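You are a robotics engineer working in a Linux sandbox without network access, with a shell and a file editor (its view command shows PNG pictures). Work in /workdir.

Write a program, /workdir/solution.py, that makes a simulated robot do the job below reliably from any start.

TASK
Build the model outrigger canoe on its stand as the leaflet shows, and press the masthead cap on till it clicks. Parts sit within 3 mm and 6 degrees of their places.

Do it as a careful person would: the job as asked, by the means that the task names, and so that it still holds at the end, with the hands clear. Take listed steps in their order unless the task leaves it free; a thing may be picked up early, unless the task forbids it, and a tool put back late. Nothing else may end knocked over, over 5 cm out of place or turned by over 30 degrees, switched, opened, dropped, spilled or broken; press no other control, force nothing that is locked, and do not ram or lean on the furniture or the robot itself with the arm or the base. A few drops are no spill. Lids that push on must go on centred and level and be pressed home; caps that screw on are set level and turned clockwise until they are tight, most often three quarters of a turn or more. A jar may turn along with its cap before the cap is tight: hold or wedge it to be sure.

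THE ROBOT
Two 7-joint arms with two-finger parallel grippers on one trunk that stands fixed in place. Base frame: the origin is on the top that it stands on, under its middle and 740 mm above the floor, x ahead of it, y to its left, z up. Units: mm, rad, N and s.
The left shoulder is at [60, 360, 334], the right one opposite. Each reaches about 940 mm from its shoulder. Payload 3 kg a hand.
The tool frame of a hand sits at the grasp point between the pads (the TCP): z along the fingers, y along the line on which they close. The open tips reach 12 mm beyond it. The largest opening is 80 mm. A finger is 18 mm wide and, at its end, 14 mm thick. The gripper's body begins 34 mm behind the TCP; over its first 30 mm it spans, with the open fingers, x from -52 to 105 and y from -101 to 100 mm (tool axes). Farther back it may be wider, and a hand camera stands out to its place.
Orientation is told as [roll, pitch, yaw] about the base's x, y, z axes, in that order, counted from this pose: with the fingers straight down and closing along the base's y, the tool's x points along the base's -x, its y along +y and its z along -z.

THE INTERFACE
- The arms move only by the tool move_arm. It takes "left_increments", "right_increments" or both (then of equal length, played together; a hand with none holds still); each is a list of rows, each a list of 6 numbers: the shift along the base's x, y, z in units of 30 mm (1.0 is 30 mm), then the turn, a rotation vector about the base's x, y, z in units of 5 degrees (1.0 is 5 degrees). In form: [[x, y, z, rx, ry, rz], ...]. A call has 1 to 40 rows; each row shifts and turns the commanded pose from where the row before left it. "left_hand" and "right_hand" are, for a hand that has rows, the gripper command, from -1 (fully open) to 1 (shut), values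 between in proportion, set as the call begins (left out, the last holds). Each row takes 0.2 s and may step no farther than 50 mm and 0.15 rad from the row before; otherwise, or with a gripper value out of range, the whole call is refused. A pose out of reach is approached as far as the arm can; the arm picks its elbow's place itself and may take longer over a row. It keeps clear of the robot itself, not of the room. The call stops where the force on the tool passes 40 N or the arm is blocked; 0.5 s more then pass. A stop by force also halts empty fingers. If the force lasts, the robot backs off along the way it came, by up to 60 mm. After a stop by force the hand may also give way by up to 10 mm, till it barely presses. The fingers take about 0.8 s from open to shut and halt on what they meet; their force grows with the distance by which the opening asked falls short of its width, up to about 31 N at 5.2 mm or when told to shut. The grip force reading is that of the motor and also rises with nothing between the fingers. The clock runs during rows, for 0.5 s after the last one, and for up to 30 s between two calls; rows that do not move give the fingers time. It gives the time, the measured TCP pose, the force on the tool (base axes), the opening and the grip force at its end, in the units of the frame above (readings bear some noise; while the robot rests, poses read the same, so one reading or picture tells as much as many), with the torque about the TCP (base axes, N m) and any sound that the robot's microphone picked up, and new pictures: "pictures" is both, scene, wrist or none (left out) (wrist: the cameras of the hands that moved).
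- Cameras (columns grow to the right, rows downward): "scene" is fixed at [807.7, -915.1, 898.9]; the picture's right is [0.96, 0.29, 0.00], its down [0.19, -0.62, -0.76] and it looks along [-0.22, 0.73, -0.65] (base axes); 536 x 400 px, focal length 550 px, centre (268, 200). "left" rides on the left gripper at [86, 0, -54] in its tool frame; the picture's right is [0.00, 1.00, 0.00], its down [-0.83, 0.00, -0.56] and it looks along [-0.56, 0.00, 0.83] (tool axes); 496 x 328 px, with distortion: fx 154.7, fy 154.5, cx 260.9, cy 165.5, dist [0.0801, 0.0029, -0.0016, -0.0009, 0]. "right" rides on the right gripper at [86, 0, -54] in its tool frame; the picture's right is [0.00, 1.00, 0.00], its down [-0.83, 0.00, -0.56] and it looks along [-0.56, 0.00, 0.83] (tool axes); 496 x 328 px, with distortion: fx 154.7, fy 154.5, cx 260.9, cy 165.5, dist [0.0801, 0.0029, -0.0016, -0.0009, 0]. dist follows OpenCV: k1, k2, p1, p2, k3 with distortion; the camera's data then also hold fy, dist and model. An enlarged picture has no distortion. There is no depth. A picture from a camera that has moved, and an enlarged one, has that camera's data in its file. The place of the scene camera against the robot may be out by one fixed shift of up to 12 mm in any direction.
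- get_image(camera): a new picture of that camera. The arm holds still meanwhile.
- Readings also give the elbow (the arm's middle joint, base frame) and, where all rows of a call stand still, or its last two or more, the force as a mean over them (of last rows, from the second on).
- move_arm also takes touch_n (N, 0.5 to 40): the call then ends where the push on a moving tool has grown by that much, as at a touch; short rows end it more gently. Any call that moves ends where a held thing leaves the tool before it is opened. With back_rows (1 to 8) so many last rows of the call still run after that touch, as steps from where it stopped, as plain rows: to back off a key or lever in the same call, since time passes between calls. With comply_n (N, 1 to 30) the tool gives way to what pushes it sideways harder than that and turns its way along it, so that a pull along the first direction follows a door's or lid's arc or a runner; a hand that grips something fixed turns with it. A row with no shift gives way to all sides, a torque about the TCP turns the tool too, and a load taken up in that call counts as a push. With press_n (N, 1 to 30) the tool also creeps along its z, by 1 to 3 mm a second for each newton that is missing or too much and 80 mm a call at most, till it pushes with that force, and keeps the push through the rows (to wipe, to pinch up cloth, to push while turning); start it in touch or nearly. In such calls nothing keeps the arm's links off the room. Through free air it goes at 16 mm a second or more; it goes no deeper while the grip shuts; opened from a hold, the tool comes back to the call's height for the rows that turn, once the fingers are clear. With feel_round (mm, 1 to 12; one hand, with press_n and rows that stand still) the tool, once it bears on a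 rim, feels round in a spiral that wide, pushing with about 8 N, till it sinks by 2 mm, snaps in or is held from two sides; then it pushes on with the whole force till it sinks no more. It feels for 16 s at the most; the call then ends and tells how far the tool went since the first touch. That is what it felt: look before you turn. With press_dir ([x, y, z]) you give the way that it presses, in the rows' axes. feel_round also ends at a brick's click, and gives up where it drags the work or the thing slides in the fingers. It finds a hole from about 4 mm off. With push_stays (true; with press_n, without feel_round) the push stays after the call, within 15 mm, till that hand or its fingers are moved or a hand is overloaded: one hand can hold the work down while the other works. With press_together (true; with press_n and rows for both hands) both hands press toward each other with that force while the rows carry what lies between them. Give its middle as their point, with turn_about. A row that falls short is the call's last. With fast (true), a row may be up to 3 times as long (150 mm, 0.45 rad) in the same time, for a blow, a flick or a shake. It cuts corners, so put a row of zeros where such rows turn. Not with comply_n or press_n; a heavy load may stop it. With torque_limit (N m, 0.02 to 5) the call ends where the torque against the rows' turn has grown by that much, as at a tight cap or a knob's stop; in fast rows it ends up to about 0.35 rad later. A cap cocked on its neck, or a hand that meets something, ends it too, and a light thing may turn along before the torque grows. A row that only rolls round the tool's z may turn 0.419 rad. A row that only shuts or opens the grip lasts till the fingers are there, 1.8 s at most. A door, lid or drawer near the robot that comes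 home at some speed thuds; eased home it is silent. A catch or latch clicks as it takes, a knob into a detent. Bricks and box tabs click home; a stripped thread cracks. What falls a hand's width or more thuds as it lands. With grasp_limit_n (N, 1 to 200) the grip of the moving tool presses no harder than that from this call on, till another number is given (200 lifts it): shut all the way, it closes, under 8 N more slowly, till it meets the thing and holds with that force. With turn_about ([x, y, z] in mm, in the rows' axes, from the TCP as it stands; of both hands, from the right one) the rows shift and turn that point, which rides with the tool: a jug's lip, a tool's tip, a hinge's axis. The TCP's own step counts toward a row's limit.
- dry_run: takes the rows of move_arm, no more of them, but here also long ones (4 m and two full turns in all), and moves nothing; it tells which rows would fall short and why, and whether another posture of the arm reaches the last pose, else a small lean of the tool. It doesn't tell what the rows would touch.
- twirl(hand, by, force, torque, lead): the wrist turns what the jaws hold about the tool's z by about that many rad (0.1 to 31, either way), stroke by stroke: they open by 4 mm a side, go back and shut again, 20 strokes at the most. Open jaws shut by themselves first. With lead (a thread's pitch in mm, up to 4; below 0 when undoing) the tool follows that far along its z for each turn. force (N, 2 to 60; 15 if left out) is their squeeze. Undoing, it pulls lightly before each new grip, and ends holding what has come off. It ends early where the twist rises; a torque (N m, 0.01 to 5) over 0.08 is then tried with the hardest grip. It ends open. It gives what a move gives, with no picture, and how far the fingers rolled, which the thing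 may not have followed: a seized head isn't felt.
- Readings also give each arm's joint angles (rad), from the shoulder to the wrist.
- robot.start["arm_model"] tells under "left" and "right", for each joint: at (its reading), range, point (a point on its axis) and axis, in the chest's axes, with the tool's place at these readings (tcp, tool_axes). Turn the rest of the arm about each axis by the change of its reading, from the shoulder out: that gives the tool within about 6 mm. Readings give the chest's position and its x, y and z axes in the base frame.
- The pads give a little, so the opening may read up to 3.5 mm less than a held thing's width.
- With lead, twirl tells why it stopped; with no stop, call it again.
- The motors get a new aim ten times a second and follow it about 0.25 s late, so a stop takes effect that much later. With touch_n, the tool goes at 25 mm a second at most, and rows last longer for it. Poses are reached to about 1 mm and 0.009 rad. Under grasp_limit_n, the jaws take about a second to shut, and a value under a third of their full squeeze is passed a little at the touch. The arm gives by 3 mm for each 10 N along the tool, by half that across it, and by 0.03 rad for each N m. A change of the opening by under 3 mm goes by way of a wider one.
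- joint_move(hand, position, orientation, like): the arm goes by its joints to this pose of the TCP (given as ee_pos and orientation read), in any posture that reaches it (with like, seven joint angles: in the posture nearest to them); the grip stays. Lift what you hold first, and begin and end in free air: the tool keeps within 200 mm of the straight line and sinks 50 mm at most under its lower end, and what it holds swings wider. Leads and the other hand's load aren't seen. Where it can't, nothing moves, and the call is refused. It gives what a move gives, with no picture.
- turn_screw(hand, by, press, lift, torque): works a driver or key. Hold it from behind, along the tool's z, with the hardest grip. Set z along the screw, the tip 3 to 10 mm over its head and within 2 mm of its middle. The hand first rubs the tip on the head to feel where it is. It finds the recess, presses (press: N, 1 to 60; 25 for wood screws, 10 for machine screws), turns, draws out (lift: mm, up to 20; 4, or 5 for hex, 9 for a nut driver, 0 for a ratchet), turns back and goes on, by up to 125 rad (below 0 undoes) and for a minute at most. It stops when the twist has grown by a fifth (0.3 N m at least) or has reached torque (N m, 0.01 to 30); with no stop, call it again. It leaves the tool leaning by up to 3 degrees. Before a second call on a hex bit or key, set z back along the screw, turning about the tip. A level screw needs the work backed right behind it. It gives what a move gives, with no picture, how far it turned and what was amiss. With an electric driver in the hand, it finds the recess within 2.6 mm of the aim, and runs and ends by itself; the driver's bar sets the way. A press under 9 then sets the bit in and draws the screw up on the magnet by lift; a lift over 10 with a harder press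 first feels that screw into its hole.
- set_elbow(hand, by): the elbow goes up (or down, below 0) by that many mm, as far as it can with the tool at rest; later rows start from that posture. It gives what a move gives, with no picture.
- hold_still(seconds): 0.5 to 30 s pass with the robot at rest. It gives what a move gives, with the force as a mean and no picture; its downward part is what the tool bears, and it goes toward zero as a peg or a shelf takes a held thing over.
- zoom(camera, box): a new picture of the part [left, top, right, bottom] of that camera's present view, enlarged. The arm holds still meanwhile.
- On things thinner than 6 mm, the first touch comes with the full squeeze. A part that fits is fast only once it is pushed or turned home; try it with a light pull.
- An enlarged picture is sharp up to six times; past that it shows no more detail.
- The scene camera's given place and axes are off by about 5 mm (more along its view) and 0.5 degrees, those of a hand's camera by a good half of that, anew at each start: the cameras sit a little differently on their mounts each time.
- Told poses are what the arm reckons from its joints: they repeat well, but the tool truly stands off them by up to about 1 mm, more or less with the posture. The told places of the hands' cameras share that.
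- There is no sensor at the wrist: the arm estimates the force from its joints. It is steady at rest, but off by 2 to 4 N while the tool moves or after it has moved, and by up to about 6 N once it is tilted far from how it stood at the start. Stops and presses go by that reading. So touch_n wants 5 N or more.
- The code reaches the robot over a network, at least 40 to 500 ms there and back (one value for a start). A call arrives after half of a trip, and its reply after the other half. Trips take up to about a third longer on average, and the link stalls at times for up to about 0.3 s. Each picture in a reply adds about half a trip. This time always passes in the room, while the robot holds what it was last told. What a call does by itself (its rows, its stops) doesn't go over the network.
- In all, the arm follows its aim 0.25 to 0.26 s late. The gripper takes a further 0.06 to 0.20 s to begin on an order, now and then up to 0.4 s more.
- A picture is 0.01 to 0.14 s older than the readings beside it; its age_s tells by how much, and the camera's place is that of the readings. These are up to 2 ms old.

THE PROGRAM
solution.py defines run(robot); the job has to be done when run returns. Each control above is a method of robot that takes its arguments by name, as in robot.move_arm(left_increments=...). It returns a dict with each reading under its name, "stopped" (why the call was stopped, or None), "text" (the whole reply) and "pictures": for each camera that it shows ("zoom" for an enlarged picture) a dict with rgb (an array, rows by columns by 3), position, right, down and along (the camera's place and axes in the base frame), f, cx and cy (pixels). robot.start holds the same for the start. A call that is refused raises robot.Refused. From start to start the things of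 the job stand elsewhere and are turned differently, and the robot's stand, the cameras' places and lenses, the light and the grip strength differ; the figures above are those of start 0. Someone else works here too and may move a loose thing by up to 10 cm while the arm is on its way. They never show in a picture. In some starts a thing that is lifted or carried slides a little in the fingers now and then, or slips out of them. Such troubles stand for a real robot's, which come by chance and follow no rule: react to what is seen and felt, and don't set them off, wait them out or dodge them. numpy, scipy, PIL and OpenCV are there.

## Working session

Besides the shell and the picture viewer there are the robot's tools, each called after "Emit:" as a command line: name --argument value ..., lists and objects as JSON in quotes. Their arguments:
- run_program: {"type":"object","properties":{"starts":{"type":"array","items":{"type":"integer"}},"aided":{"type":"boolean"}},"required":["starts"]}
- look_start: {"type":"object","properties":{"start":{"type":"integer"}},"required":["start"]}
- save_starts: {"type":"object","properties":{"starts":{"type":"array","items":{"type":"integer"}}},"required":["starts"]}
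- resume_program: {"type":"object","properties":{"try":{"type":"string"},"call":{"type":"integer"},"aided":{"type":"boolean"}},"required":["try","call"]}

Start 0 reads:
clock: 0.0
left_ee_pos: [494.6, 261.5, 253.1]
left_orientation: [0.0, 0.0, 0.0]
left_force: [0.0, 0.0, 0.0]
left_torque: [0.0, 0.0, 0.0]
left_finger_gap: 80.0
left_grip_force: 0.0
left_joint angles: [0.028, -0.199, 0.195, 2.512, 0.052, 0.827, 0.183]
left_elbow: [76.1, 344.0, 659.8]
right_ee_pos: [610.3, -98.9, 271.7]
right_orientation: [0.0, 0.0, 0.0]
right_force: [0.0, 0.0, 0.0]
right_torque: [0.0, 0.0, 0.0]
right_finger_gap: 80.0
right_grip_force: 0.1
right_joint angles: [0.389, 0.241, 0.058, 1.913, -0.017, 0.988, 0.454]
right_elbow: [202.0, -297.1, 621.0]
chest position: [0.1, 0.0, 334.0]
chest axes: [[1.0, 0.0, 0.0], [0.0, 1.0, 0.0], [0.0, 0.0, 1.0]]
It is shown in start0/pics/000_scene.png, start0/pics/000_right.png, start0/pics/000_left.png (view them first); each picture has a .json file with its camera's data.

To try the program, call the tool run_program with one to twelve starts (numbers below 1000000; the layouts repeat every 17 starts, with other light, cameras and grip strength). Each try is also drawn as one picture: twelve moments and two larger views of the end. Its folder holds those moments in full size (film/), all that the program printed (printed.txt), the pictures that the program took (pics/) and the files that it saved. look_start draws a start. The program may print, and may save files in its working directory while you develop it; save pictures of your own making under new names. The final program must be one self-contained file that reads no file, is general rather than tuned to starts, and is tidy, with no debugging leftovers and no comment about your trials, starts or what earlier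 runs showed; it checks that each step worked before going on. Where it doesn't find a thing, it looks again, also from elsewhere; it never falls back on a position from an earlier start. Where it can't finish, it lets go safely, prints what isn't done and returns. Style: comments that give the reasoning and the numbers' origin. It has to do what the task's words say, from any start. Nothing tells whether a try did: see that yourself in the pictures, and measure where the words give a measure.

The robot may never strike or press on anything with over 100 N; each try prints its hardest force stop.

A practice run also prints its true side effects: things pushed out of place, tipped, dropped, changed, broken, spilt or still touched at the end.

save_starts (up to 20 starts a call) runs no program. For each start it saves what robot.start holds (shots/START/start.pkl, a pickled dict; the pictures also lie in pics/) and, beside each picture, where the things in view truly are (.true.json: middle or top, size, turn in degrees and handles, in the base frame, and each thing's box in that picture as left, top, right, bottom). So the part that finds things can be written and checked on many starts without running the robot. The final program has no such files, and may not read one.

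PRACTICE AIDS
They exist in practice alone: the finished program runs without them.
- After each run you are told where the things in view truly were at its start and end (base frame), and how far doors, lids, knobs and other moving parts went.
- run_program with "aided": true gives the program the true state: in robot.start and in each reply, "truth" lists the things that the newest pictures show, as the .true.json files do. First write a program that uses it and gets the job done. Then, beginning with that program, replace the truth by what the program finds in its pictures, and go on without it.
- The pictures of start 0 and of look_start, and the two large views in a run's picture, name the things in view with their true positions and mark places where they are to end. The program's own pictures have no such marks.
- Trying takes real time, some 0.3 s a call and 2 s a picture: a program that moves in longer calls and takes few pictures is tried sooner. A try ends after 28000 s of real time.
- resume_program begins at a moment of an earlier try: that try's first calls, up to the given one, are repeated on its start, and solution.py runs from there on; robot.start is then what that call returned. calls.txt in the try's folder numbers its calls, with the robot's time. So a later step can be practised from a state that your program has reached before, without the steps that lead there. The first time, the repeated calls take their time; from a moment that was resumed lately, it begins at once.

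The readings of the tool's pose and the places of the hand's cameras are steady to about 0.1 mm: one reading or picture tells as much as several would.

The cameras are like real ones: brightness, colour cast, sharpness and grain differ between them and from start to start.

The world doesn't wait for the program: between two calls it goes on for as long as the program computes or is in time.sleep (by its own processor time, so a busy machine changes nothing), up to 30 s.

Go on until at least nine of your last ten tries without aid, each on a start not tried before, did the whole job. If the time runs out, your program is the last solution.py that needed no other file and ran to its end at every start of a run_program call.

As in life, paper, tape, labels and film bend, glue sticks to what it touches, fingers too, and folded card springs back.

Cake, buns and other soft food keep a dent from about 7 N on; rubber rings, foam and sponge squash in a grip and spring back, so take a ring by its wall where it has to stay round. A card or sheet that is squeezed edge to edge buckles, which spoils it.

```bash
cd /workdir; ls -laR . | head -50; cat start0/pics/*.json; nproc; free -g; python3 -c "import cv2, scipy, numpy; print(cv2.__version__, scipy.__version__, numpy.__version__)"
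```

```text
.:
total 16
drwxr-xr-x  4 agent agent 4096 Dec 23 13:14 .
drwxr-xr-x 22 root  root  4096 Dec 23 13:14 ..
drwxr-xr-x  2 agent agent 4096 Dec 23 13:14 pics
drwxr-xr-x  3 agent agent 4096 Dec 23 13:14 start0

./pics:
total 8
drwxr-xr-x 2 agent agent 4096 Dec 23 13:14 .
drwxr-xr-x 4 agent agent 4096 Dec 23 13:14 ..

./start0:
total 12
drwxr-xr-x 3 agent agent 4096 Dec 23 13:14 .
drwxr-xr-x 4 agent agent 4096 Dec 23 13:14 ..
drwxr-xr-x 2 agent agent 4096 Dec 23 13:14 pics

./start0/pics:
total 876
drwxr-xr-x 2 agent agent   4096 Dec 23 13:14 .
drwxr-xr-x 3 agent agent   4096 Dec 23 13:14 ..
-rw-r--r-- 1 agent agent    270 Jan  1  1970 000_left.json
-rw-r--r-- 1 agent agent 260798 Jan  1  1970 000_left.png
-rw-r--r-- 1 agent agent    272 Jan  1  1970 000_right.json
-rw-r--r-- 1 agent agent 246284 Jan  1  1970 000_right.png
-rw-r--r-- 1 agent agent    193 Jan  1  1970 000_scene.json
-rw-r--r-- 1 agent agent 362512 Jan  1  1970 000_scene.png
{"position": [408.5, 261.7, 305.3], "right": [-0.0008, 1.0, -0.0003], "down": [0.827, 0.0008, 0.5623], "along": [0.5623, 0.0003, -0.827], "f": 154.7, "cx": 260.9, "cy": 165.5, "fy": 154.5, "dist": [0.0801, 0.0029, -0.0016, -0.0009, 0], "model": "radial", "age_s": 0.109}{"position": [524.2, -98.3, 326.6], "right": [-0.0017, 1.0, -0.0001], "down": [0.8269, 0.0015, 0.5624], "along": [0.5624, 0.0009, -0.8269], "f": 154.7, "cx": 260.9, "cy": 165.5, "fy": 154.5, "dist": [0.0801, 0.0029, -0.0016, -0.0009, 0], "model": "radial", "age_s": 0.123}{"position": [807.7, -915.1, 898.9], "right": [0.957, 0.2902, 0.0], "down": [0.1872, -0.6174, -0.764], "along": [-0.2217, 0.7312, -0.6452], "f": 549.5, "cx": 268.0, "cy": 200.0, "age_s": 0.096}2
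               total        used        free      shared  buff/cache   available
Mem:               3           0           3           0           0           3
Swap:              0           0           0
4.12.0 1.16.1 2.3.5
```

View /workdir/start0/pics/000_scene.png

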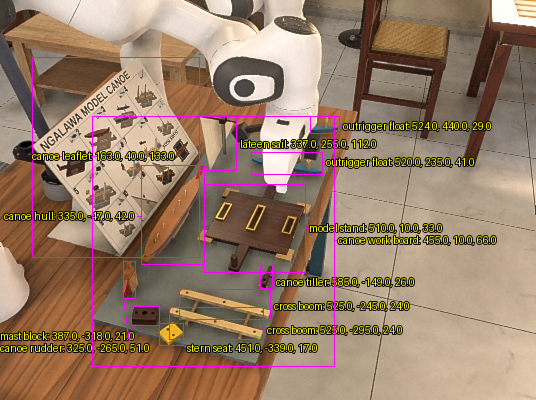

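View /workdir/start0/pics/000_right.png

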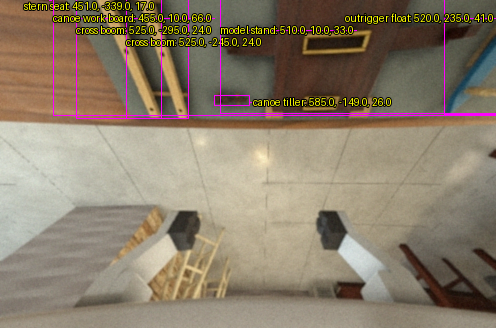

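View /workdir/start0/pics/000_left.png

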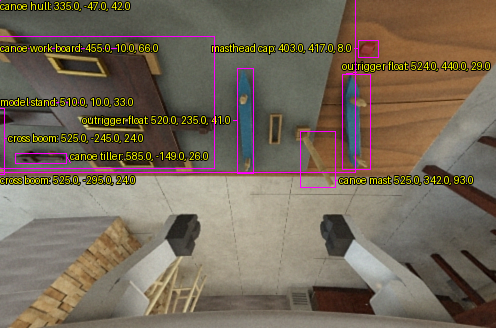

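Emit:
save_starts --starts '[0,1,2,3,4,5,6,7,8,9,10,11,12,13,14,15,16]'

```text
shots/0: start.pkl, pics/000_scene.true.json, pics/000_right.true.json, pics/000_left.true.json
shots/1: start.pkl, pics/000_scene.true.json, pics/000_right.true.json, pics/000_left.true.json
shots/2: start.pkl, pics/000_scene.true.json, pics/000_right.true.json, pics/000_left.true.json
shots/3: start.pkl, pics/000_scene.true.json, pics/000_right.true.json, pics/000_left.true.json
shots/4: start.pkl, pics/000_scene.true.json, pics/000_right.true.json, pics/000_left.true.json
shots/5: start.pkl, pics/000_scene.true.json, pics/000_right.true.json, pics/000_left.true.json
shots/6: start.pkl, pics/000_scene.true.json, pics/000_right.true.json, pics/000_left.true.json
shots/7: start.pkl, pics/000_scene.true.json, pics/000_right.true.json, pics/000_left.true.json
shots/8: start.pkl, pics/000_scene.true.json, pics/000_right.true.json, pics/000_left.true.json
shots/9: start.pkl, pics/000_scene.true.json, pics/000_right.true.json, pics/000_left.true.json
shots/10: start.pkl, pics/000_scene.true.json, pics/000_right.true.json, pics/000_left.true.json
shots/11: start.pkl, pics/000_scene.true.json, pics/000_right.true.json, pics/000_left.true.json
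shots/12: start.pkl, pics/000_scene.true.json, pics/000_right.true.json, pics/000_left.true.json
shots/13: start.pkl, pics/000_scene.true.json, pics/000_right.true.json, pics/000_left.true.json
shots/14: start.pkl, pics/000_scene.true.json, pics/000_right.true.json, pics/000_left.true.json
shots/15: start.pkl, pics/000_scene.true.json, pics/000_right.true.json, pics/000_left.true.json
shots/16: start.pkl, pics/000_scene.true.json, pics/000_right.true.json, pics/000_left.true.json
```

Emit:
look_start --start 1

```text
clock: 0.0
left_ee_pos: [494.0, 263.6, 276.5]
left_orientation: [0.0, 0.0, 0.0]
left_force: [0.0, 0.0, 0.0]
left_torque: [0.0, 0.0, 0.0]
left_finger_gap: 80.1
left_grip_force: 0.2
left_joint angles: [0.145, -0.237, 0.073, 2.487, 0.023, 0.892, 0.202]
left_elbow: [65.1, 353.1, 661.0]
right_ee_pos: [552.2, -225.4, 294.7]
right_orientation: [0.0, 0.0, 0.0]
right_force: [0.0, 0.0, 0.0]
right_torque: [0.0, 0.0, 0.0]
right_finger_gap: 80.1
right_grip_force: 0.1
right_joint angles: [0.166, -0.068, 0.101, 2.251, 0.009, 0.958, 0.262]
right_elbow: [118.0, -342.1, 655.0]
chest position: [0.1, -0.1, 333.9]
chest axes: [[1.0, -0.0002, 0.0], [0.0002, 1.0, 0.0], [0.0, 0.0, 1.0]]
pictures: runs/002_start1/pics/000_scene.png, runs/002_start1/pics/000_right.png, runs/002_start1/pics/000_left.png
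```

```bash
cd /workdir; cat shots/0/pics/000_scene.true.json; echo; cat shots/0/pics/000_left.true.json; echo; python3 -c "
import pickle
s=pickle.load(open('shots/0/start.pkl','rb'))
for k,v in s.items():
    if k!='pictures': print(k, v)
for k,v in s['pictures'].items():
    print(k, {a:(b if a!='rgb' else b.shape) for a,b in v.items()})
"
```

```text
{"time_s": 0.0, "things": [{"name": "canoe hull", "centre": [335.0, -47.0, 42.0], "size": [326.0, 46.0, 60.0], "yaw": 90.0, "tilt": 0, "foot_top_z": [12.0, 72.0], "box": [141, 165, 204, 264]}, {"name": "outrigger float", "centre": [520.0, 235.0, 41.0], "size": [196.0, 20.0, 57.0], "yaw": 180.0, "tilt": 0, "foot_top_z": [12.0, 69.0], "box": [251, 152, 322, 174]}, {"name": "cross boom", "centre": [525.0, -245.0, 24.0], "size": [188.0, 14.0, 9.0], "yaw": 180.0, "tilt": 0, "foot_top_z": [19.0, 28.0], "box": [179, 289, 270, 319]}, {"name": "outrigger float", "centre": [524.0, 440.0, 29.0], "size": [196.0, 20.0, 57.0], "yaw": -158.0, "tilt": 0, "foot_top_z": [0.0, 57.0], "box": [310, 116, 339, 133]}, {"name": "cross boom", "centre": [525.0, -295.0, 24.0], "size": [188.0, 14.0, 9.0], "yaw": 180.0, "tilt": 0, "foot_top_z": [19.0, 28.0], "box": [169, 307, 263, 339]}, {"name": "mast block", "centre": [387.0, -318.0, 21.0], "size": [48.0, 32.0, 18.0], "yaw": 15.0, "tilt": 0, "foot_top_z": [12.0, 30.0], "box": [131, 306, 159, 325]}, {"name": "stern seat", "centre": [451.0, -339.0, 17.0], "size": [32.0, 34.0, 9.0], "yaw": 151.0, "tilt": 0, "foot_top_z": [12.0, 21.0], "box": [159, 323, 183, 345]}, {"name": "canoe rudder", "centre": [325.0, -265.0, 51.0], "size": [42.0, 12.0, 71.0], "yaw": 90.0, "tilt": 0, "foot_top_z": [15.0, 86.0], "box": [123, 261, 135, 298]}, {"name": "canoe tiller", "centre": [585.0, -149.0, 26.0], "size": [59.0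, 13.0, 13.0], "yaw": 90.0, "tilt": 0, "foot_top_z": [19.0, 32.0], "box": [260, 265, 272, 288]}, {"name": "canoe mast", "centre": [525.0, 342.0, 93.0], "size": [10.0, 10.0, 162.0], "yaw": 90.0, "tilt": 0, "foot_top_z": [12.0, 174.0]}, {"name": "lateen sail", "centre": [337.0, 255.0, 112.0], "size": [216.0, 22.0, 179.0], "yaw": 90.0, "tilt": 4, "foot_top_z": [16.0, 207.0], "box": [199, 115, 236, 170]}, {"name": "masthead cap", "centre": [403.0, 417.0, 8.0], "size": [15.0, 15.0, 18.0], "yaw": -8.0, "tilt": 132, "foot_top_z": [-4.0, 21.0]}, {"name": "model stand", "centre": [510.0, 10.0, 33.0], "size": [320.0, 194.0, 42.0], "yaw": 90.0, "tilt": 0, "foot_top_z": [12.0, 54.0], "box": [204, 184, 305, 272]}, {"name": "canoe work board", "centre": [455.0, 10.0, 66.0], "size": [720.0, 340.0, 132.0], "yaw": 90.0, "tilt": 0, "foot_top_z": [0.0, 132.0], "box": [92, 116, 334, 366]}, {"name": "canoe leaflet", "centre": [163.0, 40.0, 133.0], "size": [420.0, 193.0, 265.0], "yaw": 88.0, "tilt": 0, "foot_top_z": [0.0, 265.0], "box": [32, 57, 199, 257]}]}
{"time_s": 0.0, "things": [{"name": "canoe hull", "centre": [335.0, -47.0, 42.0], "size": [326.0, 46.0, 60.0], "yaw": 90.0, "tilt": 0, "foot_top_z": [12.0, 72.0], "box": [-112, -78, 82, -18]}, {"name": "outrigger float", "centre": [520.0, 235.0, 41.0], "size": [196.0, 20.0, 57.0], "yaw": 180.0, "tilt": 0, "foot_top_z": [12.0, 69.0], "box": [237, 68, 253, 173]}, {"name": "cross boom", "centre": [525.0, -245.0, 24.0], "size": [188.0, 14.0, 9.0], "yaw": 180.0, "tilt": 0, "foot_top_z": [19.0, 28.0], "box": [-79, 108, 4, 174]}, {"name": "outrigger float", "centre": [524.0, 440.0, 29.0], "size": [196.0, 20.0, 57.0], "yaw": -158.0, "tilt": 0, "foot_top_z": [0.0, 57.0], "box": [342, 74, 370, 169]}, {"name": "cross boom", "centre": [525.0, -295.0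, 24.0], "size": [188.0, 14.0, 9.0], "yaw": 180.0, "tilt": 0, "foot_top_z": [19.0, 28.0], "box": [-77, 140, -30, 174]}, {"name": "mast block", "centre": [387.0, -318.0, 21.0], "size": [48.0, 32.0, 18.0], "yaw": 15.0, "tilt": 0, "foot_top_z": [12.0, 30.0]}, {"name": "stern seat", "centre": [451.0, -339.0, 17.0], "size": [32.0, 34.0, 9.0], "yaw": 151.0, "tilt": 0, "foot_top_z": [12.0, 21.0]}, {"name": "canoe rudder", "centre": [325.0, -265.0, 51.0], "size": [42.0, 12.0, 71.0], "yaw": 90.0, "tilt": 0, "foot_top_z": [15.0, 86.0]}, {"name": "canoe tiller", "centre": [585.0, -149.0, 26.0], "size": [59.0, 13.0, 13.0], "yaw": 90.0, "tilt": 0, "foot_top_z": [19.0, 32.0], "box": [15, 153, 66, 163]}, {"name": "canoe mast", "centre": [525.0, 342.0, 93.0], "size": [10.0, 10.0, 162.0], "yaw": 90.0, "tilt": 0, "foot_top_z": [12.0, 174.0], "box": [300, 131, 335, 187]}, {"name": "lateen sail", "centre": [337.0, 255.0, 112.0], "size": [216.0, 22.0, 179.0], "yaw": 90.0, "tilt": 4, "foot_top_z": [16.0, 207.0]}, {"name": "masthead cap", "centre": [403.0, 417.0, 8.0], "size": [15.0, 15.0, 18.0], "yaw": -8.0, "tilt": 132, "foot_top_z": [-4.0, 21.0], "box": [358, 40, 378, 57]}, {"name": "model stand", "centre": [510.0, 10.0, 33.0], "size": [320.0, 194.0, 42.0], "yaw": 90.0, "tilt": 0, "foot_top_z": [12.0, 54.0], "box": [-44, 36, 214, 168]}, {"name": "canoe work board", "centre": [455.0, 10.0, 66.0], "size": [720.0, 340.0, 132.0], "yaw": 90.0, "tilt": 0, "foot_top_z": [0.0, 132.0], "box": [-112, -78, 355, 172]}, {"name": "canoe leaflet", "centre": [163.0, 40.0, 133.0], "size": [420.0, 193.0, 265.0], "yaw": 88.0, "tilt": 0, "foot_top_z": [0.0, 265.0]}]}
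stopped None
text clock: 0.0
left_ee_pos: [494.6, 261.5, 253.1]
left_orientation: [0.0, 0.0, 0.0]
left_force: [0.0, 0.0, 0.0]
left_torque: [0.0, 0.0, 0.0]
left_finger_gap: 80.0
left_grip_force: 0.0
left_joint angles: [0.028, -0.199, 0.195, 2.512, 0.052, 0.827, 0.183]
left_elbow: [76.1, 344.0, 659.8]
right_ee_pos: [610.3, -98.9, 271.7]
right_orientation: [0.0, 0.0, 0.0]
right_force: [0.0, 0.0, 0.0]
right_torque: [0.0, 0.0, 0.0]
right_finger_gap: 80.0
right_grip_force: 0.1
right_joint angles: [0.389, 0.241, 0.058, 1.913, -0.017, 0.988, 0.454]
right_elbow: [202.0, -297.1, 621.0]
chest position: [0.1, 0.0, 334.0]
chest axes: [[1.0, 0.0, 0.0], [0.0, 1.0, 0.0], [0.0, 0.0, 1.0]]
clock 0.0
left_ee_pos [494.6, 261.5, 253.1]
left_orientation [0.0, 0.0, 0.0]
left_force [0.0, 0.0, 0.0]
left_torque [0.0, 0.0, 0.0]
left_finger_gap 80.0
left_grip_force 0.0
left_joint angles [0.028, -0.199, 0.195, 2.512, 0.052, 0.827, 0.183]
left_elbow [76.1, 344.0, 659.8]
right_ee_pos [610.3, -98.9, 271.7]
right_orientation [0.0, 0.0, 0.0]
right_force [0.0, 0.0, 0.0]
right_torque [0.0, 0.0, 0.0]
right_finger_gap 80.0
right_grip_force 0.1
right_joint angles [0.389, 0.241, 0.058, 1.913, -0.017, 0.988, 0.454]
right_elbow [202.0, -297.1, 621.0]
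chest position [0.1, 0.0, 334.0]
chest axes [[1.0, 0.0, 0.0], [0.0, 1.0, 0.0], [0.0, 0.0, 1.0]]
arm_model {'left': {'at': [0.02775, -0.19914, 0.19495, 2.51101, 0.05253, 0.82694, 0.18256], 'range': [[-2.86234, 2.86234], [-1.72788, 1.72788], [-2.86234, 2.86234], [0.10472, 3.03687], [-2.86234, 2.86234], [-0.57596, 3.12414], [-3.64774, 2.07694]], 'point': [[60.0, 360.0, 0.0], [60.0, 360.0, 0.0], [-2.5, 361.7, 309.8], [76.4, 343.6, 325.8], [408.2, 277.6, 126.3], [408.2, 277.6, 126.3], [494.7, 261.5, 19.3]], 'axis': [[0.0, 0.0, -1.0], [0.0277, 0.9996, 0.0], [0.1977, -0.0055, -0.9803], [0.217, 0.9754, 0.0383], [-0.7233, 0.1343, 0.6774], [0.1822, 0.9833, -0.0004], [0.0004, 0.0003, 1.0]], 'slides': [False, False, False, False, False, False, False], 'tcp': [494.7, 261.5, -80.7], 'tool_axes': [[-1.0, 0.0007, 0.0004], [0.0007, 1.0, -0.0003], [-0.0004, -0.0003, -1.0]]}, 'right': {'at': [0.38851, 0.24068, 0.05812, 1.91358, -0.01658, 0.98803, 0.45413], 'range': [[-2.86234, 2.86234], [-1.72788, 1.72788], [-2.86234, 2.86234], [0.10472, 3.03687], [-2.86234, 2.86234], [-0.57596, 3.12414], [-3.64774, 2.07694]], 'point': [[60.0, -360.0, 0.0], [60.0, -360.0, 0.0], [129.7, -331.5, 306.9], [201.9, -296.7, 287.3], [531.4, -137.4, 144.8], [531.4, -137.4, 144.8], [610.5, -98.8, 37.8]], 'axis': [[0.0, 0.0, 1.0], [-0.3788, 0.9255, 0.0], [0.2205, 0.0903, 0.9712], [-0.4304, 0.9025, 0.0138], [0.7502, 0.3662, -0.5505], [-0.4387, 0.8987, 0.0], [-0.0002, -0.0001, -1.0]], 'slides': [False, False, False, False, False, False, False], 'tcp': [610.4, -98.8, -62.2], 'tool_axes': [[-1.0, 0.0001, 0.0002], [0.0001, 1.0, -0.0001], [-0.0002, -0.0001, -1.0]]}}
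scene {'position': array([ 807.7, -915.1,  898.9]), 'right': array([0.957 , 0.2902, 0.    ]), 'down': array([ 0.1872, -0.6174, -0.764 ]), 'along': array([-0.2217,  0.7312, -0.6452]), 'f': 549.5, 'cx': 268.0, 'cy': 200.0, 'age_s': 0.096, 'rgb': (400, 536, 3)}
right {'position': array([524.2, -98.3, 326.6]), 'right': array([-1.7e-03,  1.0e+00, -1.0e-04]), 'down': array([0.8269, 0.0015, 0.5624]), 'along': array([ 0.5624,  0.0009, -0.8269]), 'f': 154.7, 'cx': 260.9, 'cy': 165.5, 'fy': 154.5, 'dist': array([ 0.0801,  0.0029, -0.0016, -0.0009,  0.    ]), 'model': 'radial', 'age_s': 0.123, 'rgb': (328, 496, 3)}
left {'position': array([408.5, 261.7, 305.3]), 'right': array([-8.e-04,  1.e+00, -3.e-04]), 'down': array([8.270e-01, 8.000e-04, 5.623e-01]), 'along': array([ 5.623e-01,  3.000e-04, -8.270e-01]), 'f': 154.7, 'cx': 260.9, 'cy': 165.5, 'fy': 154.5, 'dist': array([ 0.0801,  0.0029, -0.0016, -0.0009,  0.    ]), 'model': 'radial', 'age_s': 0.109, 'rgb': (328, 496, 3)}
```

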